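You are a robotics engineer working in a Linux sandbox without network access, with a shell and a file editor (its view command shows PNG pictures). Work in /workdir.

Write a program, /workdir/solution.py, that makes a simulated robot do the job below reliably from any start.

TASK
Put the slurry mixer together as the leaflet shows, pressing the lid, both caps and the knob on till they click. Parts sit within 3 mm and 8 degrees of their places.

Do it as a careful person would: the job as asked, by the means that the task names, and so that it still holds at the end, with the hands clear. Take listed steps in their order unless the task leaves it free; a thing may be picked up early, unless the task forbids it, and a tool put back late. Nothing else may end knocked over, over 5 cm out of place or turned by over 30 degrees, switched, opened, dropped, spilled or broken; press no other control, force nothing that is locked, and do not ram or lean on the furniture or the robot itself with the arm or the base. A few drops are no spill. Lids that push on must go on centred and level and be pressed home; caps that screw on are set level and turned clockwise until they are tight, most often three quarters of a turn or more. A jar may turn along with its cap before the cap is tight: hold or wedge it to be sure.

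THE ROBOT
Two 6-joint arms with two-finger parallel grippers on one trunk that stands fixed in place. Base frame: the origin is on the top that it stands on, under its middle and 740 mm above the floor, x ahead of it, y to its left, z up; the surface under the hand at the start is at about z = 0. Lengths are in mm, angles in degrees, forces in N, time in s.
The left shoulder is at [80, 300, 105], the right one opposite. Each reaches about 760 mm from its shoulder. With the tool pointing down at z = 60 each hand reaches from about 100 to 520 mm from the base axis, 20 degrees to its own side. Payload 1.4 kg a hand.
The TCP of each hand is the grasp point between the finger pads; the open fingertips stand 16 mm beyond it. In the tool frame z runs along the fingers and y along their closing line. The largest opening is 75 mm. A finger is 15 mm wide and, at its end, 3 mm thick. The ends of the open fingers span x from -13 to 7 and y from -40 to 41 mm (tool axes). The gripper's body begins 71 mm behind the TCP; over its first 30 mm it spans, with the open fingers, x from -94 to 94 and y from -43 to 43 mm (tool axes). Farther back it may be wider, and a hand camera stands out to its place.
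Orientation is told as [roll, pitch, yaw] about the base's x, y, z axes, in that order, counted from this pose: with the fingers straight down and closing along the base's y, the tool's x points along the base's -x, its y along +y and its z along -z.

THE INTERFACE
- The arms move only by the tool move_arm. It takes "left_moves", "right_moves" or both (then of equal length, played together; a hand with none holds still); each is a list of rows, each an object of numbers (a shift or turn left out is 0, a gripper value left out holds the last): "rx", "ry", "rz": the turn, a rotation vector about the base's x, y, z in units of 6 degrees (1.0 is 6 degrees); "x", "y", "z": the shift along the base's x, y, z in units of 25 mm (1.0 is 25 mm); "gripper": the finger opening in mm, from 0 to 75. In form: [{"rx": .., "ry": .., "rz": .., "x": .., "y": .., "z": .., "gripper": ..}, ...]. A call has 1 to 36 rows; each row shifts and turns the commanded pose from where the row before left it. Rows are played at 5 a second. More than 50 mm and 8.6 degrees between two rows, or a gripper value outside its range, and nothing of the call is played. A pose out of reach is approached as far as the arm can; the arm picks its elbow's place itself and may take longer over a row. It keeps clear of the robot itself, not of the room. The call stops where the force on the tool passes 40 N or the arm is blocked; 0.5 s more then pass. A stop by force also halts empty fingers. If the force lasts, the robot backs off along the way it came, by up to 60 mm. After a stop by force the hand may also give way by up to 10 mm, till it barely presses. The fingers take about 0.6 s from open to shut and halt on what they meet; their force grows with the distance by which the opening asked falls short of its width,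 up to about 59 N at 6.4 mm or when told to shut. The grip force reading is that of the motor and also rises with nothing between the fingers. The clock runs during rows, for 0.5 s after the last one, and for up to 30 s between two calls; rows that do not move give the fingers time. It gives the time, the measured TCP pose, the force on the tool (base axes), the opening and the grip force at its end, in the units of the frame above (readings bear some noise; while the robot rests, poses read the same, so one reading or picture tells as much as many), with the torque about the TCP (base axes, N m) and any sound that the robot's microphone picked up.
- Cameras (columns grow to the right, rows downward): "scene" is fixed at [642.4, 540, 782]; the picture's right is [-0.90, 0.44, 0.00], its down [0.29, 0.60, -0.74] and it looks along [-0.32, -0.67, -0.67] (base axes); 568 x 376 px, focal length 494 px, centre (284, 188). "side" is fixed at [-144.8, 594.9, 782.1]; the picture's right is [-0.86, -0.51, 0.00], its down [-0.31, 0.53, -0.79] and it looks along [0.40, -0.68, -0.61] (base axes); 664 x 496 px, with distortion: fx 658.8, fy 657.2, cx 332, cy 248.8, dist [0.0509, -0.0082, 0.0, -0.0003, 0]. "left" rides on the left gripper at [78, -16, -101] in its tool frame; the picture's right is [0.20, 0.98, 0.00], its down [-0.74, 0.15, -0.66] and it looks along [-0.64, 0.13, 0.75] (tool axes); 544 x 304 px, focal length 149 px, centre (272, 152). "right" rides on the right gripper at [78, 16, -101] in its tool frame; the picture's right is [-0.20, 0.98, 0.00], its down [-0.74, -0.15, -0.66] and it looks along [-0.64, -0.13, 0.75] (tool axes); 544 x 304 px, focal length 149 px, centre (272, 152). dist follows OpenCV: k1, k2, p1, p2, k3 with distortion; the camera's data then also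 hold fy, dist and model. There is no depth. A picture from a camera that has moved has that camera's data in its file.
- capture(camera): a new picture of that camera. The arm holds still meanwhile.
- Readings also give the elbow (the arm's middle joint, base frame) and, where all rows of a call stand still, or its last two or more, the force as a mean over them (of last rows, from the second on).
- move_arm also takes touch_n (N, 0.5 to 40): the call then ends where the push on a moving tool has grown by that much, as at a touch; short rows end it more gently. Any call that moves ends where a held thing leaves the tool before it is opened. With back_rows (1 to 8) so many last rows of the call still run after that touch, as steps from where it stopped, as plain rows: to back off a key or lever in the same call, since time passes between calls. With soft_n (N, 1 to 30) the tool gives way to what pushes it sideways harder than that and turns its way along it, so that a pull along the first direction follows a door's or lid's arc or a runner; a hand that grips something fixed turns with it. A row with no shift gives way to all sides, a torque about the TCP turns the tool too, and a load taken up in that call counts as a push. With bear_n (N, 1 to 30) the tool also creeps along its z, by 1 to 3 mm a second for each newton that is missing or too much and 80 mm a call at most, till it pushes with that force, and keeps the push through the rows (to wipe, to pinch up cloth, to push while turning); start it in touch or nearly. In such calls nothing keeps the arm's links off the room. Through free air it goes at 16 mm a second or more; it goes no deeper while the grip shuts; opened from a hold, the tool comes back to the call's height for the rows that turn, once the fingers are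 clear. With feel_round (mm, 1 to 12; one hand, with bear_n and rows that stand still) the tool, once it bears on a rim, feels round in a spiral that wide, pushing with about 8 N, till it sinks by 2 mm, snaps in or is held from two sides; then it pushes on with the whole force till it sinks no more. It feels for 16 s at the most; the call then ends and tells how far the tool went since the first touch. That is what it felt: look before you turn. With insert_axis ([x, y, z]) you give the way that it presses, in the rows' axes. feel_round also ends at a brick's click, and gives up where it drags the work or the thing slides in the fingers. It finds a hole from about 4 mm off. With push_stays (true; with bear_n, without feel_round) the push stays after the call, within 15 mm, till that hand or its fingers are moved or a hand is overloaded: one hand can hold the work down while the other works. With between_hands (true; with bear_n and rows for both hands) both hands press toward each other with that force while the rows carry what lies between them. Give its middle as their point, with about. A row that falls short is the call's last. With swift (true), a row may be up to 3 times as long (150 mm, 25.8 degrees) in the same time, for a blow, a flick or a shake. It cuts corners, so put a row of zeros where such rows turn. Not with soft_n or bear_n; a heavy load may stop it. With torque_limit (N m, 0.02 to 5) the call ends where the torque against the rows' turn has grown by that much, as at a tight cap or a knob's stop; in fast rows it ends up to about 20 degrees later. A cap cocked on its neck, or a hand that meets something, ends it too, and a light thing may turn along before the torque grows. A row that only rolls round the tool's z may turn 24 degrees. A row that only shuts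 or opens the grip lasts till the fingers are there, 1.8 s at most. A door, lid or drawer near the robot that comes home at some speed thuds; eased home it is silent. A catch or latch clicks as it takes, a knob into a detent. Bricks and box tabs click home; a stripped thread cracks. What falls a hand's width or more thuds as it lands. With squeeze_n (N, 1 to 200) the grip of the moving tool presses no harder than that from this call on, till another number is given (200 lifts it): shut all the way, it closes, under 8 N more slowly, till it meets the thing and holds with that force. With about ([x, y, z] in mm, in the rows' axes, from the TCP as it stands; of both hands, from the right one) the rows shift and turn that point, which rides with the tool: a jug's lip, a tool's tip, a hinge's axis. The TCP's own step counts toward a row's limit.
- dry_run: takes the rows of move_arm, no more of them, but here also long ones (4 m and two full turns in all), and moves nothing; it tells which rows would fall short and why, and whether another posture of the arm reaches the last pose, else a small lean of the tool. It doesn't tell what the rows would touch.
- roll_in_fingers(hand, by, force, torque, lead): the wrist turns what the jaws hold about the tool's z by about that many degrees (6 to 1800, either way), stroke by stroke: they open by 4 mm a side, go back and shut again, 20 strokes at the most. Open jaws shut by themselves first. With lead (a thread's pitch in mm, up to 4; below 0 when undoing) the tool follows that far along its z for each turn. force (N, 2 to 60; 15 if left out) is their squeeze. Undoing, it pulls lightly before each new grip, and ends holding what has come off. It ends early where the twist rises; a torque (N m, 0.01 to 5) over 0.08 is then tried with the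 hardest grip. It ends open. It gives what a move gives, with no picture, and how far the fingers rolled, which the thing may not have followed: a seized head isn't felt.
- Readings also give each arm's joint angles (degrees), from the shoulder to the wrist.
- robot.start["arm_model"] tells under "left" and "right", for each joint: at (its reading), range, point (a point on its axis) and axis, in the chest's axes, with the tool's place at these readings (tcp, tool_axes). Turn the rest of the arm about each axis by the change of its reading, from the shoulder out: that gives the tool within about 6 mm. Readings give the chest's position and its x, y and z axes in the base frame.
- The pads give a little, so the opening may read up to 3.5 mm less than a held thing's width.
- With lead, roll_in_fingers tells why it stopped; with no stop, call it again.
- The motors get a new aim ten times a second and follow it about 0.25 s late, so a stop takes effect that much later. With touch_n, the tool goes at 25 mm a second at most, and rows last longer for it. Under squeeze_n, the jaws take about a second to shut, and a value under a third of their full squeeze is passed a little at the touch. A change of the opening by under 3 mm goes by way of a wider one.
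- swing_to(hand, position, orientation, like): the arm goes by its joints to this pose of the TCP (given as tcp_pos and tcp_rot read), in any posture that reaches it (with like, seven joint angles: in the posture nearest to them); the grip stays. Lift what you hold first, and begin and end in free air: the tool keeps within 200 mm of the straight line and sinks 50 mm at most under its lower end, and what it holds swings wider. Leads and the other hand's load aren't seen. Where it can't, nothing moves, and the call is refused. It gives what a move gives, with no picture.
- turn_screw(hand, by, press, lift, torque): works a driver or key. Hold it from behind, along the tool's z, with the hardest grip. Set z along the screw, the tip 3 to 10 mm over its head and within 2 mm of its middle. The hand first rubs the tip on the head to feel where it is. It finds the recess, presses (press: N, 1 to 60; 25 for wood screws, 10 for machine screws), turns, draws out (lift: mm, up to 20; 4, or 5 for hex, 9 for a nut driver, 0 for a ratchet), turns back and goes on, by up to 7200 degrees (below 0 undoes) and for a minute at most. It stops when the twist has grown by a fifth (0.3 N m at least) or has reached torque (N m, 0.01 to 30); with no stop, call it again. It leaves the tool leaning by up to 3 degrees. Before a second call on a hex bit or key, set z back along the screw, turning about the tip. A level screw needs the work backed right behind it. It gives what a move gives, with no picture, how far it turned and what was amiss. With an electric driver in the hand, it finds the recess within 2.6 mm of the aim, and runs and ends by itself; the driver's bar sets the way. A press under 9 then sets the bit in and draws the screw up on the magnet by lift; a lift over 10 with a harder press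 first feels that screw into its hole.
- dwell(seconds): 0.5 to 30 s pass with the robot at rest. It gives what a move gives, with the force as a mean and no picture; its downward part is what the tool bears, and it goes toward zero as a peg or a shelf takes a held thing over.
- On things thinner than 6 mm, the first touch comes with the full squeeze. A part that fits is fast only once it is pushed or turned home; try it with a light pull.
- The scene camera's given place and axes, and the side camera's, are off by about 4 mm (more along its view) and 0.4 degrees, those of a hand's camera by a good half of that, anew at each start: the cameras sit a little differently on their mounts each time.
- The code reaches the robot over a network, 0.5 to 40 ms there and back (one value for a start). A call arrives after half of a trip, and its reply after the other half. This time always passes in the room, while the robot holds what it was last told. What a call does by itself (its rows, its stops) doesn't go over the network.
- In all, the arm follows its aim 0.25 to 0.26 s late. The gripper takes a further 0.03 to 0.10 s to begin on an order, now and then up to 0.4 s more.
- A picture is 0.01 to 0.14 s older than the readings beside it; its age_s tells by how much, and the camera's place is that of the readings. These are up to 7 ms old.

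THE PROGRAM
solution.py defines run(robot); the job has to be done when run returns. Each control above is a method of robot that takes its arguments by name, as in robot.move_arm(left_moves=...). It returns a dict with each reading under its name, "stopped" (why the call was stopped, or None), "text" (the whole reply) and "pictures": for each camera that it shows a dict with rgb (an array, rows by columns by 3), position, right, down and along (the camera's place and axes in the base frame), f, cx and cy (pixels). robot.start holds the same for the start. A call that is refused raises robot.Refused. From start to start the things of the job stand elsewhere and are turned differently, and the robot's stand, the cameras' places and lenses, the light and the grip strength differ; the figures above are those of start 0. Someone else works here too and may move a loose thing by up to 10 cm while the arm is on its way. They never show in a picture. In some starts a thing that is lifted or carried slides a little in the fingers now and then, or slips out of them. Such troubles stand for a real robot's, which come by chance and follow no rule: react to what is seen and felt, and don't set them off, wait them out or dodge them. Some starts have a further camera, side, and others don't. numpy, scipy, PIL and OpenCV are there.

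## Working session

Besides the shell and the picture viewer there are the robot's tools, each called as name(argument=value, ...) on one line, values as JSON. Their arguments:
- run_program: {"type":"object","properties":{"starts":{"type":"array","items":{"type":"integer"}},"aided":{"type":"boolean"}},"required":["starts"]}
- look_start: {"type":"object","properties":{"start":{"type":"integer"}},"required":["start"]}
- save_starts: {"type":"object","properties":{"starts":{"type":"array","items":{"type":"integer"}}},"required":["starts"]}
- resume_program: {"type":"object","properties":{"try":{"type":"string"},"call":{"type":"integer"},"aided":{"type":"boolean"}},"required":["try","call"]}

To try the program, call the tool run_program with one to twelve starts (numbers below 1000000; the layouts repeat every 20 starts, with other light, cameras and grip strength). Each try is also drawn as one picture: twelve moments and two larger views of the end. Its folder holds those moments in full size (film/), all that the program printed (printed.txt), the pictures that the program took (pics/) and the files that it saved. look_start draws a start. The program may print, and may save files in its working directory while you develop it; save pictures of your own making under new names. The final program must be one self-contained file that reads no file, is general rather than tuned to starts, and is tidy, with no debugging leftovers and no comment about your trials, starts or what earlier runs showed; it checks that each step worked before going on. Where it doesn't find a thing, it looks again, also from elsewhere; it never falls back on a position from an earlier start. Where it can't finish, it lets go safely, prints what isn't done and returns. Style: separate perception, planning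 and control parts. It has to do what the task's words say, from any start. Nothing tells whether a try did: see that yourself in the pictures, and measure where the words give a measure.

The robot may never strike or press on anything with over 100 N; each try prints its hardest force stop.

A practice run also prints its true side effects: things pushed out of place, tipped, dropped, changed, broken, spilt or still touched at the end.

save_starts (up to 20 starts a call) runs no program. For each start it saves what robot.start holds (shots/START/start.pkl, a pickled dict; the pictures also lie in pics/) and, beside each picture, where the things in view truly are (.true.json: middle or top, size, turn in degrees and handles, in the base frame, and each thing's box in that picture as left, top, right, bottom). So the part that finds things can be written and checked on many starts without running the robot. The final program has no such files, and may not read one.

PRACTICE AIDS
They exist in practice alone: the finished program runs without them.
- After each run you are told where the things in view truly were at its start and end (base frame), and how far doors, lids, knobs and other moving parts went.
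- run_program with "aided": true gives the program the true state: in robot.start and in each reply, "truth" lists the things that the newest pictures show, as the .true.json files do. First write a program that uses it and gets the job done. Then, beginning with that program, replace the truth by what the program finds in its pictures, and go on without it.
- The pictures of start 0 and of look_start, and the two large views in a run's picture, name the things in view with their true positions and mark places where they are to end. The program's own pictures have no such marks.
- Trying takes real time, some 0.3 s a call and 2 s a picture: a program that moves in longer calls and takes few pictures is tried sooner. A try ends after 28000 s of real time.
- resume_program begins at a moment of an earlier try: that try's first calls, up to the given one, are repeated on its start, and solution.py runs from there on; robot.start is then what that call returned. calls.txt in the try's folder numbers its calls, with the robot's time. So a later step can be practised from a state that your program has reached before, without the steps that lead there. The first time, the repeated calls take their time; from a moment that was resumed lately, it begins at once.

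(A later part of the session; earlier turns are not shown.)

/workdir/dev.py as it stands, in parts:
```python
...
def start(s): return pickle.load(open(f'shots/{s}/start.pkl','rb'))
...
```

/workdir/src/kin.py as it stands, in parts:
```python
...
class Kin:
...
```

```bash
cd /workdir && cat src/a_geom.py src/b_shapes.py src/c_view.py shp.py
```

```text
import itertools

import cv2
import numpy as np
from scipy.spatial.transform import Rotation

# ======================================================================
# Geometry. Poses are 4 x 4 matrices, lengths are mm, angles degrees.
# ======================================================================

UP = np.array([0.0, 0.0, 1.0])
FINGERS_DOWN = np.diag([-1.0, 1.0, -1.0])
norm = np.linalg.norm


def unit(v):
    return v / (norm(v, axis=-1, keepdims=True) + 1e-12)


def wrap(angle, period=360.0):
    return (angle + period / 2) % period - period / 2


def bearing(v):
    return float(np.degrees(np.arctan2(v[1], v[0])))


def heading(angle):
    return np.array([np.cos(np.radians(angle)), np.sin(np.radians(angle)), 0.0])


def rot(vector):
    """Rotation matrix of a rotation vector."""
    return cv2.Rodrigues(np.radians(np.asarray(vector, float)))[0]


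def rot_vector(matrix):
    return np.degrees(Rotation.from_matrix(matrix).as_rotvec())


def pose(position=(0, 0, 0), rotation=np.eye(3)):
    result = np.eye(4)
    result[:3, :3], result[:3, 3] = rotation, position
    return result


def upright(position, yaw=0.0):
    return pose(position, rot([0, 0, yaw]))


def inverse(frame):
    return pose(-frame[:3, :3].T @ frame[:3, 3], frame[:3, :3].T)


def apply(frame, points):
    return np.asarray(points, float) @ frame[:3, :3].T + frame[:3, 3]


def twist(six):
    """Pose made of a shift and a rotation vector."""
    return pose(six[:3], rot(six[3:]))


def untwist(frame):
    return np.r_[frame[:3, 3], rot_vector(frame[:3, :3])]


def shifted(frame, by):
    return pose(frame[:3, 3] + by, frame[:3, :3])


def yaw_of(frame):
    return bearing(frame[:3, 0])


def lean_of(frame):
    return float(np.degrees(np.arccos(np.clip(frame[2, 2], -1, 1))))


# ======================================================================
# Perception: the shapes of the parts
# ======================================================================

class Shape:
    """Edges of a rigid thing, and the convex solids that hide what lies behind it.

    An edge sample is a point, a direction and a radius. With a radius it stands for
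    the outline of a round bar about that point, which depends on the point of view.
    """

    def __init__(self):
        self.samples = np.zeros((0, 7))
        self.solids = []

    def _add(self, points, directions, radius=0.0):
        directions = np.broadcast_to(unit(np.asarray(directions, float)), points.shape)
        rows = np.c_[points, directions, np.full(len(points), radius)]
        self.samples = np.r_[self.samples, rows]
        return self

    def circle(self, radius, z, count, at=(0, 0), arc=(0, 360)):
        a = np.radians(arc[0] + (np.arange(count) + 0.5) / count * (arc[1] - arc[0]))
        points = np.c_[at[0] + radius * np.cos(a), at[1] + radius * np.sin(a), 0 * a + z]
        return self._add(points, np.c_[-np.sin(a), np.cos(a), 0 * a])

    def line(self, start, end, count, radius=0.0):
        start, end = np.array(start, float), np.array(end, float)
        points = start + np.outer((np.arange(count) + 0.8) / (count + 0.6), end - start)
        for r in (radius, -radius) if radius else (0.0,):
            self._add(points, end - start, r)
        return self

    def square(self, side, z, count=4):
        corners = [(x * side / 2, y * side / 2, z) for x, y in ((1, 1), (-1, 1), (-1, -1), (1, -1))]
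        for k in range(4):
            self.line(corners[k - 1], corners[k], count)
        return self

    def solid(self, corners):
        corners = np.array(corners, float)
        planes = np.unique(ConvexHull(corners).equations.round(4), axis=0)
        middle = corners.mean(0)
        self.solids.append((planes, middle, norm(corners - middle, axis=1).max(), corners))
        return self

    def drum(self, radius, low, high, count, at=(0, 0), opaque=True, sides=None):
        self.circle(radius, low, count, at).circle(radius, high, count, at)
        self.line((*at, low), (*at, high), sides or max(1, int(high - low) // 2), radius)
        if opaque:
            ring = [radius * heading(a) + (*at, 0) for a in range(0, 360, 15)]
            self.solid([p + z * UP for p in ring for z in (low, high)])
        return self

    def edges_from(self, eye):
        """Points and directions of all edges for an eye at this place in the shape's frame."""
        points, along, radius = self.samples[:, :3], self.samples[:, 3:6], self.samples[:, 6:]
        across = eye - points
        across = across - along * np.sum(across * along, 1, keepdims=True)
        sine = np.minimum(abs(radius) / (norm(across, axis=1, keepdims=True) + 1e-9), 1.0)
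        across = unit(across)
        offset = abs(radius) * sine * across + radius * np.sqrt(1 - sine ** 2) * np.cross(along, across)
        real = sine[:, 0] < 0.95
        return points + offset, along, real

    def hides(self, points, eye, margin):
        """Which points lie behind a solid, grown by margin. All in the shape's frame."""
        hidden = np.zeros(len(points), bool)
        rays = unit(points - eye)
        for planes, middle, reach, _ in self.solids:
            near = np.flatnonzero(~hidden & (norm(np.cross(rays, middle - eye), axis=1) < reach + 3))
            if not len(near):
                continue
            at_point = points[near] @ planes[:, :3].T + planes[:, 3] - margin
            slope = (planes[:, :3] @ eye + planes[:, 3] - margin) - at_point
            crossing = -at_point / np.where(abs(slope) < 1e-9, 1e-9, slope)
            enters = np.where(slope <= -1e-9, crossing, 0.0).max(1).clip(0)
            leaves = np.where(slope > -1e-9, crossing, 1.0).min(1).clip(max=1)
            hidden[near] = enters < leaves
        return hidden


# ======================================================================
# Perception: pictures, and edges measured in them
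# ======================================================================

def sample(image, uv):
    """Bilinear samples of an image at an array of pixel places."""
    flat = np.ascontiguousarray(uv, np.float32).reshape(-1, uv.shape[-2], 2)
    values = cv2.remap(image, flat, None, cv2.INTER_LINEAR, borderMode=cv2.BORDER_REPLICATE)
    return values.reshape(uv.shape[:-1] + image.shape[2:])


class View:
    """One picture with its camera. `frame` is the best knowledge of the camera's pose."""

    def __init__(self, name, picture):
        self.name = name
        self.rgb = np.asarray(picture["rgb"]).astype(np.float32)
        self.size = np.array(self.rgb.shape[1::-1])
        self.focal = np.array([picture["f"], picture.get("fy", picture["f"])])
        self.centre = np.array([picture["cx"], picture["cy"]]) - 0.5
        self.radial = np.array(picture.get("dist", [0.0, 0.0]))[:2]
        axes = np.array([picture[k] for k in ("right", "down", "along")], float).T
        self.told = pose(picture["position"], Rotation.from_matrix(axes).as_matrix())
        self.frame = self.told.copy()
        self.blockers = []
        smooth = cv2.GaussianBlur(self.rgb, (0, 0), 0.5)
        self.slope_x = cv2.Scharr(smooth, cv2.CV_32F, 1, 0) / 32
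        self.slope_y = cv2.Scharr(smooth, cv2.CV_32F, 0, 1) / 32

    def pixels(self, points):
        """Pixel places of points that are given in the camera's frame."""
        flat = points[..., :2] / np.maximum(points[..., 2:], 1.0)
        if self.radial.any():
            r2 = np.minimum(np.sum(flat ** 2, -1, keepdims=True), 1.0)
            flat = flat * (1 + self.radial[0] * r2 + self.radial[1] * r2 ** 2)
        return flat * self.focal + self.centre

    def project(self, points):
        return self.pixels(apply(inverse(self.frame), points))

    def inside(self, uv, border=3):
        return np.all((uv > border) & (uv < self.size - 1 - border), -1)

    def contrast(self, uv, normals):
        """Strength of the colour slope along the normals."""
        slope = sample(self.slope_x, uv) * normals[..., :1] + sample(self.slope_y, uv) * normals[..., 1:]
        return np.sqrt(np.mean(slope ** 2, -1))

    def outline(self, shape, frame, others=()):
        """Visible edge points of a shape (in its own frame), their pixel normals and numbers."""
        seen = inverse(self.frame) @ frame
        eye = inverse(seen)[:3, 3]
        points, along, keep = shape.edges_from(eye)
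        in_camera = apply(seen, points)
        uv = self.pixels(in_camera)
        step = self.pixels(apply(seen, points + 0.1 * along)) - uv
        keep &= self.inside(uv) & (in_camera[:, 2] > 20)
        keep &= norm(np.cross(along, unit(points - eye)), axis=1) > 0.15
        blockers = [(shape, frame, -0.35)] + [(s, f, -0.35) for s, f in others]
        blockers += [(s, self.frame @ f, 1.5) for s, f in self.blockers]
        for blocker, place, margin in blockers:
            into = inverse(place) @ frame
            keep[keep] = ~blocker.hides(apply(into, points[keep]), apply(into, eye), margin)
        return points[keep], unit(step[keep, ::-1] * [1, -1]), np.flatnonzero(keep)

    def nearest_edges(self, uv, normals, reach):
        """For each point, the offset along its normal to the likeliest edge, and that edge's weight."""
        steps = np.arange(-reach - 0.5, reach + 0.51, 0.5)
        profile = self.contrast(uv[:, None] + steps[:, None] * normals[:, None], normals[:, None])
        profile = cv2.GaussianBlur(profile, (3, 1), 0.8)
        before, middle, after = profile[:, :-2], profile[:, 1:-1], profile[:, 2:]
        peaks = (middle > before) & (middle >= after)
        merit = peaks * np.sqrt(middle) * np.exp(-0.5 * (steps[1:-1] / (0.7 * reach)) ** 2)
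        best = (np.arange(len(uv)), merit.argmax(1))
        bend = np.minimum(before[best] + after[best] - 2 * middle[best], -1e-6)
        offset = steps[1:-1][best[1]] + 0.25 * np.clip((before[best] - after[best]) / bend, -1, 1)
        strength = middle[best] * peaks[best]
        return offset, strength ** 2 / (strength ** 2 + 5.0 ** 2)


D0=dict(jr=48,jh=110,jri=45.5,jb=4,jbr=48,sr=9,sh=24,si=4.6,hx=82,hr=6,hlo=28,hhi=98,
 br=8.5,bh=30,hole=8.8,wr=1.5,wlo=1.5,whi=16,wx=35.5,spr=8.5,sph=12,sphole=8.8,bur=12,buh=24,bum=14,bus=8.5,buhole=8.8,
 cr=10.5,ch=9,cw=7,cah=6,cpx=42,cpr=3,cph=24,cend=50.5,chole=8.8,lr=49,llo=8,lhi=12,lbr=14,lh=26,lbi=9.7,lsx=35,lsr=7,lsh=19,lsi=4.5,
 capr=10.5,caph=15,bcr=10.5,bch=15,kr=11,kh=28,str=28,sth=22,colr=9,colh=3,side=8,tip=3.5,tiph=4,slen=135)
def shapes(d):
    d=type('D',(),d);S={}
    j=Shape().circle(d.jbr,0,60).circle(d.jr,d.jh,60).circle(d.jri,d.jh,60).line((0,0,8),(0,0,108),16,d.jr).drum(d.sr,d.jb,d.sh,20,sides=6).circle(d.si,d.sh,12)
    j.circle(d.jri,d.jb,60).solid([47*heading(a)+z*UP for a in range(0,360,15) for z in(0,d.jb)])
    j.line((d.hx,0,42),(d.hx,0,84),12,d.hr).line((52,0,d.hlo),(68,0,d.hlo),4,d.hr).line((52,0,d.hhi),(68,0,d.hhi),4,d.hr)
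    S['jug']=j
    b=Shape().drum(d.br,0,d.bh,20,sides=12).square(d.hole,d.bh)
    rr=(d.whi-d.wlo)/2
    for a in range(0,360,90):
        u=heading(a)
        for z in(d.wlo,d.whi): b.line(10*u+z*UP,(d.wx-rr)*u+z*UP,5,d.wr)
        P=[(d.wx-rr+rr*1.03*np.cos(t))*u+(d.wlo+rr+rr*1.03*np.sin(t))*UP for t in np.radians(np.arange(-90,91,30))]
        for p,q in zip(P,P[1:]): b.line(p,q,1,d.wr)
    S['beater']=b
    S['spacer']=Shape().drum(d.spr,0,d.sph,24,sides=5).square(d.sphole,d.sph)
    S['bush']=Shape().drum(d.bus,0,d.bum,20,sides=6).drum(d.bur,d.bum,d.buh,32,sides=4).square(d.buhole,d.buh)
    c=Shape().drum(d.cr,0,d.ch,28,sides=3).square(d.chole,d.ch).drum(d.cpr,d.cah,d.cph,8,at=(d.cpx,0),sides=7)
    for z in(0,d.cah):
        for s in(1,-1): c.line((10,s*d.cw,z),(d.cend-d.cw,s*d.cw,z),12)
        c.circle(d.cw,z,8,(d.cend-d.cw,0),(-90,90))
    c.solid([(x,y,z) for z in(0,d.cah) for x,y in [(0,d.cw),(0,-d.cw)]+[(d.cend-d.cw+d.cw*heading(a)[0],d.cw*heading(a)[1]) for a in range(-90,91,30)]])
    S['crank']=c
    S['lid']=Shape().drum(d.lr,d.llo,d.lhi,80,sides=1).drum(d.lbr,d.lhi,d.lh,32,sides=5).circle(d.lbi,d.lh,24).drum(d.lsr,d.lhi,d.lsh,20,at=(0,-d.lsx),sides=3).circle(d.lsi,d.lsh,12,(0,-d.lsx))
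    S['shaft cap']=Shape().drum(d.capr,0,d.caph,28,sides=6)
    S['spout cap']=Shape().drum(d.bcr,0,d.bch,28,sides=6)
    S['knob']=Shape().drum(d.kr,0,d.kh,28,sides=12)
    S['stand']=Shape().drum(d.str,0,d.sth,50,sides=8).drum(d.colr,d.sth,d.sth+d.colh,20,sides=1)
    return S
```

```bash
cd /workdir && cat cal1.py cal3.py dev.py mont.py src/p3.py
```

```text
from dev import *
from scipy.spatial import ConvexHull
for f in ['src/a_geom.py','src/b_shapes.py','src/c_view.py','shp.py']: exec(open(f).read())
def hand_shape(w):
    s=Shape()
    for g in(1,-1):
        s.solid([(x,g*(w/2+y),z) for z,hx,t in [(16,4,3),(-2,9,6)] for x in(hx,-hx) for y in(0,t)])
        s.solid([(x,g*(w/2+y),z) for z,hx,t in [(-2,9,6),(-48,27,21),(-70,32,23)] for x in(hx,-hx) for y in(0,t)])
    s.solid([(x,y,z) for x in(-38,38) for y in(-48,48) for z in(-62,-92)])
    s.solid([(x,y,z) for x in(-30,30) for y in(-30,30) for z in(-170,-92)])
    return s
KINDS=['jug','stand','beater','spacer','beater','bush','crank','lid','shaft cap','knob','spout cap']
def tposes(T):
    out=[]
    for k,t in zip(KINDS,T):
        c=np.array(t['centre'])*[1,1,0]
        if k in('jug','crank'): c=c-20*heading(t['yaw'])
        out.append(upright(c,t['yaw']))
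    return out
def tcp(o,h): return pose(o[h+'_tcp_pos'],rpy2R(o[h+'_tcp_rot']))
def mkview(p):
    v=View(p['cam'],p)
    if p['cam'] in('left','right'):
        v.blockers=[(hand_shape(p['o'][p['cam']+'_gripper_width']),inverse(v.told)@tcp(p['o'],p['cam']))]
    return v
def outl(v,S,F):
    return [v.outline(S[k],f,[(S[k2],f2) for k2,f2 in zip(KINDS,F) if f2 is not f and norm(f2[:3,3]-f[:3,3])<150]) for k,f in zip(KINDS,F)]
def jac(v,C,N):
    z=C[:,2:];g=np.c_[N*v.focal/z,-np.sum(N*v.focal*C[:,:2],1,keepdims=True)/z**2]
    return np.c_[g,np.radians(np.cross(C,g))]
def draw(v,items,s=3):
    im=cv2.resize(v.rgb[...,::-1].astype('u1'),None,fx=s,fy=s,interpolation=cv2.INTER_CUBIC)
    for W in items:
        for u in v.project(W): cv2.circle(im,tuple(((u+.5)*s-.5).round().astype(int).tolist()),1,(0,0,255),-1)
    return im
def fitcam(v,S,F,coarse=True):
    f0=v.frame.copy()
    O=outl(v,S,F);W=np.concatenate([apply(f,o[0]) for f,o in zip(F,O)]);N=np.concatenate([o[1] for o in O])
    if len(W)<100: return None
    if coarse:
        rng=np.random.default_rng(0);sub=rng.permutation(len(W))[:300]
        C=apply(inverse(v.frame),W[sub]);mu=np.zeros(6);cov=np.diag([3,3,3,1.8,1.8,1.8])**2.
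        for it in range(9):
            X=rng.multivariate_normal(mu,cov,1000 if it<2 else 400)
            P=np.einsum('mij,nj->mni',Rotation.from_rotvec(np.radians(X[:,3:])).as_matrix(),C)+X[:,None,:3]
            g=v.contrast(v.pixels(P),N[sub][None]);sc=(g/(g+8)).mean(1);E=X[np.argsort(-sc)[:25]]
            mu=E.mean(0);cov=np.cov(E.T)*1.1+np.eye(6)*.005
        v.frame=v.frame@inverse(twist(E[0]))
    for reach in [3,2,1.5]:
        O=outl(v,S,F);W=np.concatenate([apply(f,o[0]) for f,o in zip(F,O)]);N=np.concatenate([o[1] for o in O])
        uv=v.project(W);off,w=v.nearest_edges(uv,N,reach);tg=uv+off[:,None]*N
        for it in range(5):
            C=apply(inverse(v.frame),W);r=np.sum((tg-v.pixels(C))*N,1);J=jac(v,C,N);ww=w/(1+(r/(reach/4))**2)**2
            H=J.T@(J*ww[:,None])/.25;d=np.linalg.solve(H+np.eye(6)*.1,J.T@(ww*r)/.25);v.frame=v.frame@inverse(twist(d))
    return dict(frame=v.frame,H=H,q=(w*(abs(r)<.6)).mean(),n=len(r),O=O,tg=tg,w=w,N=N)
if __name__=='__main__':
    S=shapes(D0);R={}
    for s in map(int,sys.argv[1:]):
        P=[p for p in pics(f'runs/005_start{s}') if p['cam'] in('left','right')];R=[]
        for i,p in enumerate(P):
            v=mkview(p);F=tposes(p['truth']);r=fitcam(v,S,F);R.append(r)
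            if r and i%8==0: print(s,i,p['cam'],r['n'],round(r['q'],2),r['frame'][:3,3]-v.told[:3,3],rot_vector(r['frame'][:3,:3]@v.told[:3,:3].T),np.sqrt(np.diag(np.linalg.inv(r['H']))))
        pickle.dump(R,open(f'v/fit{s}.pkl','wb'))
from cal1 import *
Z=pickle.load(open('v/poses.pkl','rb'))
def feats(K,e):
    s,h,o,told,fr,H,qq,mv=e
    q=np.array(o[h+'_joint angles'])[[0,1,3,4,5,6]];p,R,P,A=K.fk(q,True);c=told[:3,3];Rc=told[:3,:3]
    col=lambda a,pt:np.r_[Rc.T@np.radians(np.cross(a,c-pt)),Rc.T@a]
    J=np.array([col(a,pt) for a,pt in zip(A,P)]).T
    ms=[((P[1]+P[2])/2,1.47,2),((P[2]+P[3])/2,.98,3),((P[3]+P[4])/2,.47,4),(P[5],.4,5),(p-R[:,2]*90,.7,6)]
    tg=np.array([sum(A[j]@np.cross(x-P[j],[0,0,-9.81*m]) for x,m,n in ms if j<n)/1000 for j in range(6)])
    qc=mv[6][-1] if len(mv)>6 else K.ik(mv[3],mv[4],q)[0]
    ok=abs(qc-q).max()<3.5
    F={'off':J*1.5,'mount':np.diag([2,2,2,.3,.3,.3]),'flex':J*tg*[0,.2,.2,1,1,0],'lash':J*np.tanh(mv[6][-1]-mv[6][0] if len(mv)>6 else 0)*.3,'glash':J*np.tanh(tg/.05)*.3,
     'scale':J*(q-[30,0,90,50,90,0])/57*1,'quad':J*((q-[30,0,90,50,90,0])/57)**2*.5,
     'base':np.array([col(a,P[0])*.5 for a in np.eye(3)]+[np.r_[Rc.T@a,0,0,0]*2 for a in np.eye(3)]).T,
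     'link':np.array([np.r_[Rc.T@unit(P[j+1]-P[j]),0,0,0] for j in range(5)]).T,
     'skew':np.array([col(a,P[j])*.3 for j in (1,2,3,4) for a in [unit(np.cross(A[j],P[j+1]-P[j])),unit(P[j+1]-P[j])]]).T}
    return F,untwist(inverse(told)@fr),np.linalg.inv(H)*9,ok,J,q,tg,qc
if __name__=='__main__':
  G={}
  for e in Z:
    if e[6]>.5: G.setdefault(e[:2],[]).append(feats(Kin(start(e[0]),e[1]),e))
  for names in ['off mount base']+['off mount base '+x for x in ['flex','flex lash','flex glash','flex scale','flex link','flex skew','flex lash glash','flex lash glash scale','flex lash glash link skew','flex lash glash link skew scale quad']]:
    RR=[];EV=0
    for key,L in G.items():
        pass
        if len(L)<20: continue
        X=[np.concatenate([l[0][n] for n in names.split()],1) for l in L];W=[np.linalg.inv(l[2]+np.diag([.3,.3,.3,.08,.08,.08])**2) for l in L]
        H=sum(x.T@w@x for x,w in zip(X,W))+np.eye(X[0].shape[1]);b=sum(x.T@w@l[1] for x,w,l in zip(X,W,L))
        r=np.array([l[1]-x@np.linalg.solve(H-x.T@w@x,b-x.T@w@l[1]) for x,w,l in zip(X,W,L)])
        RR.append(r);EV+=sum(l[1]@w@l[1] for w,l in zip(W,L))-b@np.linalg.solve(H,b)+np.linalg.slogdet(H)[1]
        if names=='off mount base flex lash glash scale': print('  ',key,len(L),1.48*np.median(abs(r),0),'\n',*[f'{n}{x.round(1)}' for n,x in zip(names.split(),np.linalg.solve(H,b).reshape(-1,6))])
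    print(names,1.48*np.median(abs(np.concatenate(RR)),0),round(EV))
import os;os.environ["OMP_NUM_THREADS"]=os.environ["OPENBLAS_NUM_THREADS"]="1"
import sys;sys.path.insert(0,'src')
from kin import *
from mont import *
import pickle,json,glob
np.set_printoptions(precision=2,suppress=True,linewidth=200)
def start(s): return pickle.load(open(f'shots/{s}/start.pkl','rb'))
def truth(s): return json.load(open(f'shots/{s}/pics/000_scene.true.json'))['things']
def camR(p): return Rot.from_matrix(np.array([p['right'],p['down'],p['along']]).T).as_matrix()
def ray(p,uv):
    x=np.array([(uv[0]-p['cx'])/p['f'],(uv[1]-p['cy'])/p.get('fy',p['f'])])
    if 'dist' in p: x=cv2.undistortPoints(x.reshape(1,1,2),np.eye(3),np.array(p['dist'])).ravel()
    d=camR(p)@np.r_[x,1];return np.array(p['position']),d/np.linalg.norm(d)
def tri(rays):
    A=sum(np.eye(3)-np.outer(d,d) for o,d in rays);b=sum((np.eye(3)-np.outer(d,d))@o for o,d in rays);return np.linalg.solve(A,b)
def onz(p,uv,z=0):
    o,d=ray(p,uv);return o+d*(z-o[2])/d[2]
def pics(run):
    L=pickle.load(open(run+'/log.pkl','rb'));out=[];o=None
    for e in L:
        if e[0]=='move': o=e[5];mv=e
        elif e[0]=='pic': out.append(dict(e[3],cam=e[2],o=o,tag=e[1],truth=e[4].get('truth'),mv=mv))
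    return out
def proj(p,X):
    C=(np.asarray(X,float)-p['position'])@camR(p);return C[...,:2]/C[...,2:]*p['f']+[p['cx'],p['cy']],C[...,2]
def upright(p,c,half,n=320):
    d=np.array(c,float)-p['position'];D=np.linalg.norm(d);d/=D;r=np.cross(d,[0,0,1]);r/=np.linalg.norm(r);dn=np.cross(d,r)
    a=np.linspace(-half,half,n);U,V=np.meshgrid(a,a)
    uv,_=proj(p,np.array(c)+U[...,None]*r+V[...,None]*dn)
    return cv2.remap(np.ascontiguousarray(p['rgb'][...,::-1]),uv[...,0].astype('f4'),uv[...,1].astype('f4'),cv2.INTER_CUBIC)
import sys,cv2,numpy as np
def mont(files,out,cols=2,scale=1,labels=None):
    ims=[cv2.imread(f) if isinstance(f,str) else f for f in files]
    ims=[cv2.resize(i,None,fx=scale,fy=scale,interpolation=cv2.INTER_CUBIC) for i in ims]
    h=max(i.shape[0] for i in ims);w=max(i.shape[1] for i in ims)
    rows=(len(ims)+cols-1)//cols
    M=np.zeros((rows*h,cols*w,3),np.uint8)
    for k,i in enumerate(ims):
        r,c=divmod(k,cols);M[r*h:r*h+i.shape[0],c*w:c*w+i.shape[1]]=i
        l=labels[k] if labels else (files[k][-28:] if isinstance(files[k],str) else str(k))
        cv2.putText(M,str(l),(c*w+3,r*h+12),0,0.4,(0,255,255),1)
    cv2.imwrite(out,M)
if __name__=='__main__':
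    mont(sys.argv[4:],sys.argv[1],int(sys.argv[2]),float(sys.argv[3]))
def plot(series,size=(420,320),title=''):
    im=np.full((size[1],size[0],3),255,np.uint8)
    X=np.concatenate([s[0] for s in series]);Y=np.concatenate([s[1] for s in series])
    x0,x1,y0,y1=X.min(),X.max()+1e-9,Y.min(),Y.max()+1e-9
    cols=[(200,0,0),(0,0,200),(0,150,0),(0,150,200),(150,0,150),(0,0,0)]
    for k,s in enumerate(series):
        P=np.c_[20+(np.array(s[0])-x0)/(x1-x0)*(size[0]-40),size[1]-20-(np.array(s[1])-y0)/(y1-y0)*(size[1]-50)].astype(np.int32)
        if len(s)<3: cv2.polylines(im,[P],False,cols[k%6],1)
        for p in P: cv2.circle(im,tuple(map(int,p)),2,cols[k%6],-1)
    cv2.putText(im,f'{title} x {x0:.2f}..{x1:.2f} y {y0:.2f}..{y1:.2f}',(25,14),0,.45,(0,0,0),1)
    return im
def crop(im,x0,y0,x1,y1,s=4,gamma=1,grid=20):
    if isinstance(im,str): im=cv2.imread(im)
    c=cv2.resize(im[y0:y1,x0:x1],None,fx=s,fy=s,interpolation=cv2.INTER_CUBIC)
    c=(255*(c/255.)**gamma).astype(np.uint8)
    if grid:
        for x in range((x0//grid+1)*grid,x1,grid):
            cv2.putText(c,str(x),(int((x-x0+.5)*s)-10,24),0,.35,(0,255,0),1)
            for y in range((y0//grid+1)*grid,y1,grid):
                cv2.circle(c,(int((x-x0+.5)*s),int((y-y0+.5)*s)),1,(0,255,0),-1)
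        for y in range((y0//grid+1)*grid,y1,grid): cv2.putText(c,str(y),(0,int((y-y0+.5)*s)+4),0,.35,(0,255,0),1)
    return c
def spheres(K,q,h,w=75):
    p,R,P,A=K.fk(q,True);sg=1 if h=='right' else -1
    S=[]
    for s in(1,-1):
        S+=[(0,s*(w/2+1.5),13,4),(0,s*(w/2+4),-5,9)]
        for t in (1,-1): S+=[(t*10,s*(w/2+10),-30,12),(t*22,s*(w/2+13),-58,17),(t*25,s*30,-78,20)]
    S+=[(0,0,-110,32),(0,0,-150,32),(84,26*sg,-111,18),(55,16*sg,-118,12)]
    S=np.array(S,float);C=S[:,:3]@R.T+p
    ex=[P[4]]+[P[2]+(P[3]-P[2])*a for a in np.linspace(0,1,6)]
    return np.r_[C,ex],np.r_[S[:,3],[45]*7]
def clear(K,q,h,T,w):
    C,r=spheres(K,q,h,w);d=[(C[:,2]-r).min()]
    d.append((((515-C[:,0])*.867+C[:,2]*.498)-r).min())
    for t in T+[dict(centre=[0,0,0],size=[110,110],foot_top_z=[0,900])]:
        a=np.hypot(*(C[:,:2]-t['centre'][:2]).T)-max(t['size'][:2])/2;b=C[:,2]-t['foot_top_z'][1]
        d.append((np.hypot(np.maximum(a,0),np.maximum(b,0))-r).min())
    return min(d)
def jmove(A,q0,q1,g=None):
    p0,R0=A.K.fk(q0);p1,R1=A.K.fk(q1)
    n=int(max(2,np.linalg.norm(p1-p0)/25,np.abs(q1-q0).sum()/9,np.degrees(np.linalg.norm(logr(R1@R0.T)))/5))+1
    Q=[q0+(q1-q0)*a for a in np.linspace(0,1,n+1)[1:]]+[q1]*4
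    for i in range(0,len(Q),36): jgo(A,Q[i:i+36],g)
def run(robot):
  try:
    T=robot.start['truth'];rng=np.random.default_rng(int(T[0]['centre'][0]))
    for h in ['right','left']:
        A=Arm(robot,h);K=A.K;sg=1 if h=='right' else -1
        A.go();snap(robot,h,'c')
        A.go([330,-270*sg,210],tool(0,25),g=40,hold=3);snap(robot,h,'c')
        q0,_=K.ik(A.cp,A.cR,A.q);qh=q0;n=0;snap(robot,'scene','c');snap(robot,'side','c')
        t0=time.time()
        while n<(60 if h=='right' else 25) and time.time()-t0<300:
            if h=='right':
                p=rng.uniform([150,-350,40],[480,50,240])
                if rng.random()<.6:
                    t=T[rng.integers(11)];p=np.r_[t['centre'][:2],t['foot_top_z'][1]+35]+rng.uniform([-40,-40,0],[50,40,30])
            else: p=rng.uniform([200,-120,130],[450,120,260])
            R=tool(np.degrees(np.arctan2(p[1]+300*sg,p[0]-60))+rng.uniform(-70,70),rng.uniform(-5,45))
            q,m=K.ik(p,R,q0)
            if m<4: continue
            if min(clear(K,q0+(q-q0)*a,h,T,40) for a in np.linspace(1,0,14))<18: continue
            jmove(A,q0,q);q0=q;snap(robot,h,'c');n+=1
        A.go(A.cp*[1,1,0]+[0,0,215],tool(np.degrees(np.arctan2(A.cp[1]+300*sg,A.cp[0]-60)),38))
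        q0,_=K.ik(A.cp,A.cR,A.q);qh[0]-=20*(h=='right');jmove(A,q0,qh)
  finally: save()
```

```bash
cd /workdir && cat > t4.py <<'E'
from dev import *
L=pickle.load(open('runs/006_start9/log.pkl','rb'))
D=[e for e in L if e[0]=='dry']
import collections,re
print(D[0][2])
c=collections.Counter(re.sub(r'[-\d.]+','#',e[2]['text']) for e in D)
for k,v in c.most_common(): print(v,k[:500])
for e in L:
    if e[0]=='move':
        t=e[5]['text'].split('\n')
        x=[l for l in t if not re.match(r'(left|right)_|chest|time',l)]
        print(e[2],e[3],e[5][e[2]+'_tcp_pos'],x)
print(L[0][5].keys())
print(L[0][5]['text'])
E
python3 t4.py; cat runs/006_start9/printed.txt | tail -30; ls runs/006_start9/pics; cat v/D.json
```

```text
{'stopped': None, 'text': 'every row is in reach', 'every row is in reach': '', 'truth': [{'name': 'mixer jug', 'centre': [334.0, -122.0, 55.0], 'size': [136.0, 96.0, 110.0], 'yaw': -92.0, 'tilt': 0, 'foot_top_z': [0.0, 110.0]}, {'name': 'square shaft', 'centre': [466.0, 0.0, 81.0], 'size': [18.0, 18.0, 153.0], 'yaw': -90.0, 'tilt': 0, 'foot_top_z': [4.0, 157.0]}, {'name': 'wire beater', 'centre': [242.0, 41.0, 15.0], 'size': [74.0, 74.0, 30.0], 'yaw': -101.0, 'tilt': 0, 'foot_top_z': [0.0, 30.0]}, {'name': 'beater spacer', 'centre': [258.0, -162.0, 6.0], 'size': [17.0, 17.0, 12.0], 'yaw': -22.0, 'tilt': 0, 'foot_top_z': [0.0, 12.0]}, {'name': 'wire beater', 'centre': [368.0, 31.0, 15.0], 'size': [74.0, 74.0, 30.0], 'yaw': -66.0, 'tilt': 0, 'foot_top_z': [0.0, 30.0]}, {'name': 'shaft bush', 'centre': [194.0, -311.0, 12.0], 'size': [24.0, 24.0, 24.0], 'yaw': -42.0, 'tilt': 0, 'foot_top_z': [0.0, 24.0]}, {'name': 'mixer crank', 'centre': [436.0, -140.0, 12.0], 'size': [61.0, 21.0, 24.0], 'yaw': 55.0, 'tilt': 0, 'foot_top_z': [0.0, 24.0]}, {'name': 'mixer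 lid', 'centre': [387.0, -300.0, 13.0], 'size': [98.0, 98.0, 26.0], 'yaw': 43.0, 'tilt': 0, 'foot_top_z': [0.0, 26.0]}, {'name': 'shaft cap', 'centre': [141.0, -47.0, 8.0], 'size': [21.0, 21.0, 15.0], 'yaw': 113.0, 'tilt': 0, 'foot_top_z': [0.0, 15.0]}, {'name': 'crank knob', 'centre': [176.0, -97.0, 14.0], 'size': [22.0, 22.0, 28.0], 'yaw': 123.0, 'tilt': 0, 'foot_top_z': [0.0, 28.0]}, {'name': 'spout cap', 'centre': [125.0, -213.0, 8.0], 'size': [21.0, 21.0, 15.0], 'yaw': 95.0, 'tilt': 0, 'foot_top_z': [0.0, 15.0]}, {'name': 'broccoli crown', 'centre': [386.0, 279.0, 29.0], 'size': [39.0, 44.0, 38.0], 'yaw': -146.0, 'tilt': 0, 'foot_top_z': [10.0, 48.0]}, {'name': 'broccoli crown', 'centre': [386.0, 207.0, 29.0], 'size': [39.0, 44.0, 38.0], 'yaw': -99.0, 'tilt': 0, 'foot_top_z': [10.0, 48.0]}, {'name': 'pineapple chunk', 'centre': [312.0, 279.0, 18.0], 'size': [38.0, 38.0, 16.0], 'yaw': -177.0, 'tilt': 0, 'foot_top_z': [10.0, 26.0]}, {'name': 'pineapple chunk', 'centre': [313.0, 206.0, 18.0], 'size': [38.0, 38.0, 16.0], 'yaw': -130.0, 'tilt': 0, 'foot_top_z': [10.0, 26.0]}, {'name': 'vegetable board', 'centre': [314.0, 207.0, 5.0], 'size': [215.0, 215.0, 10.0], 'yaw': -90.0, 'tilt': 0, 'foot_top_z': [0.0, 10.0]}], 'pictures': {}}
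390 every row is in reach
84 right hand would fall short: row # (row #: the arm would meet the robot's body; short by # mm and # degrees; no clear posture reaches the last pose from here; it does with the tool turned by [#, #, #] degrees about the base axes)
20 right hand would fall short: row # (row #: the arm would meet the robot's body; short by # mm and # degrees; no clear posture reaches the last pose from here)
6 right hand would fall short: row # (row #: the arm would meet the robot's body; short by # mm and # degrees; another posture of the arm reaches the last pose)
right [ 330. -280.  130.] [328.0, -280.7, 129.7] ["right joints allow a turn about the tool's z of: [120.0, -130.0]"]
right [ 270. -290.   40.] [267.3, -285.8, 40.5] ["right joints allow a turn about the tool's z of: [120.0, -130.0]"]
right [ 270. -290.   10.] [269.5, -286.2, 15.7] ["right joints allow a turn about the tool's z of: [120.0, -130.0]"]
right [ 269.74 -286.31   15.65] [269.3, -285.9, 15.6] ["right joints allow a turn about the tool's z of: [120.0, -130.0]"]
right [ 259.98 -287.04    9.28] [267.7, -285.6, 13.9] ["right joints allow a turn about the tool's z of: [120.0, -130.0]"]
right [ 250.03 -287.78    3.37] [267.4, -285.6, 13.7] ["right joints allow a turn about the tool's z of: [120.0, -130.0]"]
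right [ 239.91 -288.53   -2.09] [267.2, -285.9, 13.4] ["right joints allow a turn about the tool's z of: [120.0, 0.0]"]
right [ 229.64 -289.29   -7.08] [267.0, -286.3, 13.3] ["right hand out of reach, approached as far as the arm can: row 3 (row 3: the arm would meet the robot's body; short by 3.0 mm and 0.0 degrees)", "right joints allow a turn about the tool's z of: [120.0, 0.0]"]
right [ 219.23 -290.06  -11.61] [267.0, -286.3, 13.3] ["right joints allow a turn about the tool's z of: [120.0, 0.0]"]
right [ 208.71 -290.84  -15.67] [267.0, -286.3, 13.3] ["right joints allow a turn about the tool's z of: [120.0, 0.0]"]
right [ 269.74 -286.31   15.65] [285.2, -284.8, 19.8] ["right joints allow a turn about the tool's z of: [120.0, -130.0]"]
right [ 270. -290.  100.] [307.4, -284.4, 107.2] ["right joints allow a turn about the tool's z of: [120.0, -130.0]"]
right [ 260. -150.  200.] [290.7, -149.2, 211.2] ["right joints allow a turn about the tool's z of: [130.0, -120.0]"]
right [250. -60. 170.] [272.0, -66.0, 178.1] ["right joints allow a turn about the tool's z of: [120.0, -120.0]"]
left [330. 250. 200.] [327.3, 250.1, 201.5] ["left joints allow a turn about the tool's z of: [140.0, -110.0]"]
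left [290.  40. 150.] [287.5, 71.6, 153.5] ['left hand out of reach, approached as far as the arm can: row 8 (row 8: the arm would meet the other arm; short by 27.0 mm and 1.0 degrees)', "left joints allow a turn about the tool's z of: [0.0, -80.0]"]
dict_keys(['stopped', 'text', 'time', 'left_tcp_pos', 'left_tcp_rot', 'left_ft_force', 'left_mean force', 'left_wrist_torque', 'left_gripper_width', 'left_finger_force', 'left_joint angles', 'left_elbow', 'right_tcp_pos', 'right_tcp_rot', 'right_ft_force', 'right_mean force', 'right_wrist_torque', 'right_gripper_width', 'right_finger_force', 'right_joint angles', 'right_elbow', "right joints allow a turn about the tool's z of", 'chest position', 'chest axes', 'truth'])
time: 1.7
left_tcp_pos: [398.8, 291.3, 117.1]
left_tcp_rot: [-1.2, 0.0, 0.5]
left_ft_force: [0.4, -0.2, 0.2]
left_mean force: [-0.05, -0.38, 0.3]
left_wrist_torque: [0.03, 0.04, 0.02]
left_gripper_width: 75.0
left_finger_force: 0.1
left_joint angles: [0.7, 24.8, 0.0, 76.1, 79.1, 88.8, 1.2]
left_elbow: [191.1, 298.0, 345.1]
right_tcp_pos: [328.0, -280.7, 129.7]
right_tcp_rot: [0.9, -8.5, 0.4]
right_ft_force: [3.3, -0.9, 3.0]
right_mean force: [3.78, -1.0, 2.35]
right_wrist_torque: [0.07, 0.09, 0.07]
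right_gripper_width: 0.0
right_finger_force: 38.9
right_joint angles: [3.4, 0.9, 0.0, 101.8, 68.7, 89.6, 3.0]
right_elbow: [84.1, -299.0, 369.0]
right joints allow a turn about the tool's z of: [120.0, -130.0]
chest position: [0.1, -0.1, 105.0]
chest axes: [[1.0, 0.0, 0.0], [0.0, 1.0, 0.0], [0.0, 0.0, 1.0]]
0 [0. 0. 0. 0. 0. 0.] [ 0.   0.   0.   0.  -0.2  0. ] [ 269.3 -285.9   15.6] [-0.03, 1.19, 0.36] [0.03, 0.0, -0.02] None
5 [ 0.   0.7  0.9  0.7  0.1 -0. ] [ 0.1  0.2  0.2  0.1 -0.1  0. ] [ 267.7 -285.6   13.9] [0.08, 0.1, 2.14] [0.04, -0.02, 0.03] None
10 [ 0.   1.4  1.8  1.4  0.1 -0. ] [ 0.1  0.3  0.2  0.1 -0.2  0. ] [ 267.4 -285.6   13.7] [-0.34, 0.41, 8.9] [-0.04, -0.05, 0.0] None
15 [ 0.   2.1  2.7  2.2  0.2 -0.1] [ 0.   0.3  0.3  0.1 -0.2  0. ] [ 267.2 -285.9   13.4] [1.94, 0.98, 12.88] [-0.04, -0.01, -0.06] None
20 [ 0.   2.8  3.7  2.9  0.3 -0.1] [ 0.   0.4  0.2  0.2 -0.2  0. ] [ 267.  -286.3   13.3] None [0.0, -0.17, -0.06] None
25 [ 0.   3.5  4.6  3.6  0.3 -0.1] [ 0.   0.4  0.2  0.2 -0.2  0. ] [ 267.  -286.3   13.3] [-1.56, 0.97, 12.71] [-0.03, -0.14, -0.02] None
30 [ 0.   4.2  5.5  4.3  0.4 -0.1] [ 0.   0.4  0.2  0.2 -0.2  0. ] [ 267.  -286.3   13.3] [-1.4, 0.56, 12.49] [-0.03, -0.1, -0.04] None
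0 [0. 0. 0. 0. 0. 0.] [ 0.1  0.1 -0.7 -2.7 -0.2  0. ] [ 285.2 -284.8   19.8] [-0.16, 0.01, -2.57] [0.0, 0.11, 0.03] None
right  t 26.4 cmd [ 270. -290.  100.] err [37.4  5.6  7.2] [ 1.2 -7.9  0.2] f [ 0.5  0.6 -3. ] w 0.0 None [] 0.8
right  t 28.1 cmd [ 260. -150.  200.] err [30.7  0.8 11.2] [ 5.4 -6.4 -1.1] f [-2.9 -2.4 -5. ] w 0.0 None [] 1.2
right  t 30.1 cmd [250. -60. 170.] err [22.  -6.   8.1] [ 3.8 -2.5  0.6] f [-2.  -4.6 -3.5] w 20.0 None [] 1.0
left  t 31.4 cmd [330. 250. 200.] err [-2.7  0.1  1.5] [-0.7  1.3 -1.5] f [ 2.7 -0.3  4.7] w 0.0 None [] 0.6
left  t 33.5 cmd [290.  40. 150.] err [-2.5 31.6  3.5] [0.9 2.  0.5] f [-2.   4.5 -2.9] w 0.0 None [] 1.1
pic left f 0.4
pic right f 0.5
pic scene f 0.3
pic side f 0.6
Traceback (most recent call last):
  File "solution.py", line 103, in run
    o=robot.swing_to(hand='right',position=[250,-65,175],orientation=list(R2rpy(tool(45,22))));print(o['text'])
Refused: it found no way there; nothing moved
000_left.json
000_left.png
000_right.json
000_right.png
000_scene.json
000_scene.png
000_side.json
000_side.png
522_left.json
522_left.png
523_right.json
523_right.png
524_scene.json
524_scene.png
525_side.json
525_side.png
{"jr": 47.41386845328181, "jh": 109.43628528859074, "jri": 44.477362820994955, "jb": 2.1967114261495593, "jbr": 47.83863259424486, "sr": 10.120982885195561, "sh": 22.87712487630045, "si": 4.519425612727273, "hx": 79.39829670466925, "hr": 5.627484836416484, "hlo": 25.625008538601843, "hhi": 95.79171965586684, "br": 8.52742060923303, "bh": 28.99455586289111, "hole": 8.35772240890473, "wr": 1.8330462833948606, "wlo": 1.1834490368305968, "whi": 16.232773483144793, "wx": 33.80979331019669, "spr": 8.76235554807353, "sph": 11.028033701055552, "sphole": 8.370326548039811, "bur": 12.322946273238994, "buh": 22.61326596033646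, "bum": 13.229547036529382, "bus": 8.86141848349699, "buhole": 8.455469742633595, "cr": 10.740679281247374, "ch": 11.170815959083022, "cw": 7.000365707883992, "cah": 6.748477529082057, "cpx": 41.9079804618072, "cpr": 2.8276294225086898, "cph": 23.25416157622741, "cend": 50.342033187935904, "chole": 8.51787415126749, "lr": 48.57508782619312, "llo": 5.8248052172624085, "lhi": 11.430413538322519, "lbr": 13.96854387921947, "lh": 24.080277678119614, "lbi": 9.294091340568073, "lsx": 34.01847958843382, "lsr": 6.393877124695834, "lsh": 17.909991830629927, "lsi": 4.620908383690664, "capr": 10.126727561045637, "caph": 13.289272753214442, "bcr": 10.367370218043806, "bch": 13.479819213315226, "kr": 10.610179564578921, "kh": 25.641983466649936, "str": 27.921863393734228, "sth": 20.702407152445083, "colr": 8.574699996332173, "colh": 4.730350452689111, "side": 8.0, "tip": 3.5, "tiph": 4.0, "slen": 135.0}
```

View /workdir/start0/pics/000_side.png

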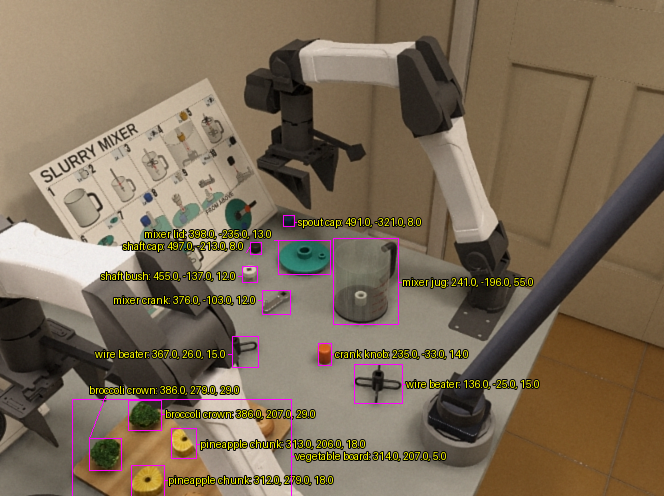

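```bash
cd /workdir && python3 mont.py v/a.png 2 1.5 runs/006_start9/pics/52*.png; cat >> t4.py <<'E'
print('=====')
K=Kin(start(9),'right')
print(K.at,K.rng,K.pt,K.ax,K.tcp,K.R,sep='\n')
for e in D[:6]:
    print(e[1],e[2]['text'])
E
python3 t4.py | sed -n '/=====/,$p'
```

```text
=====
[ 0.64 25.35 73.98 80.89 88.84  0.92]
[[-148.  173.]
 [ -88.  118.]
 [   2.  175.]
 [ -88.   88.]
 [   2.  178.]
 [-118.  118.]]
[[  60.  -300.    64.1]
 [  80.  -299.8  105. ]
 [ 193.  -298.5  343.6]
 [ 444.5 -295.7  363.1]
 [ 483.7 -295.3  288.9]
 [ 444.  -295.   253.8]]
[[ 0.    0.    1.  ]
 [-0.01  1.    0.  ]
 [-0.01  1.    0.  ]
 [-0.01  1.    0.  ]
 [-1.   -0.01  0.  ]
 [-0.    0.02 -1.  ]]
[ 399.5 -292.1  123. ]
[[-1.    0.   -0.  ]
 [ 0.    1.    0.02]
 [ 0.    0.02 -1.  ]]
[ 81.57 -12.93 140.74  46.79  84.01 -47.85] every row is in reach
[105.79   6.09 116.04  73.93 112.81 -53.41] right hand would fall short: row 1 (row 1: the arm would meet the robot's body; short by 30.0 mm and 16.0 degrees; no clear posture reaches the last pose from here; it does with the tool turned by [5.0, 14.0, 0.0] degrees about the base axes)
[ 60.45 -37.78 153.88  61.5   82.46 -72.38] right hand would fall short: row 1 (row 1: the arm would meet the robot's body; short by 8.0 mm and 4.0 degrees; no clear posture reaches the last pose from here; it does with the tool turned by [-15.0, 0.0, 1.0] degrees about the base axes)
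[-12.59 -26.69 140.72  65.62 106.94  88.81] every row is in reach
[ 52.08 -41.68 161.16  28.64 115.24  34.45] right hand would fall short: row 1 (row 1: the arm would meet the robot's body; short by 30.0 mm and 5.0 degrees; no clear posture reaches the last pose from here; it does with the tool turned by [-11.0, -2.0, -10.0] degrees about the base axes)
[ 95.64  -5.51 118.36  69.42  91.59 -34.8 ] every row is in reach
```

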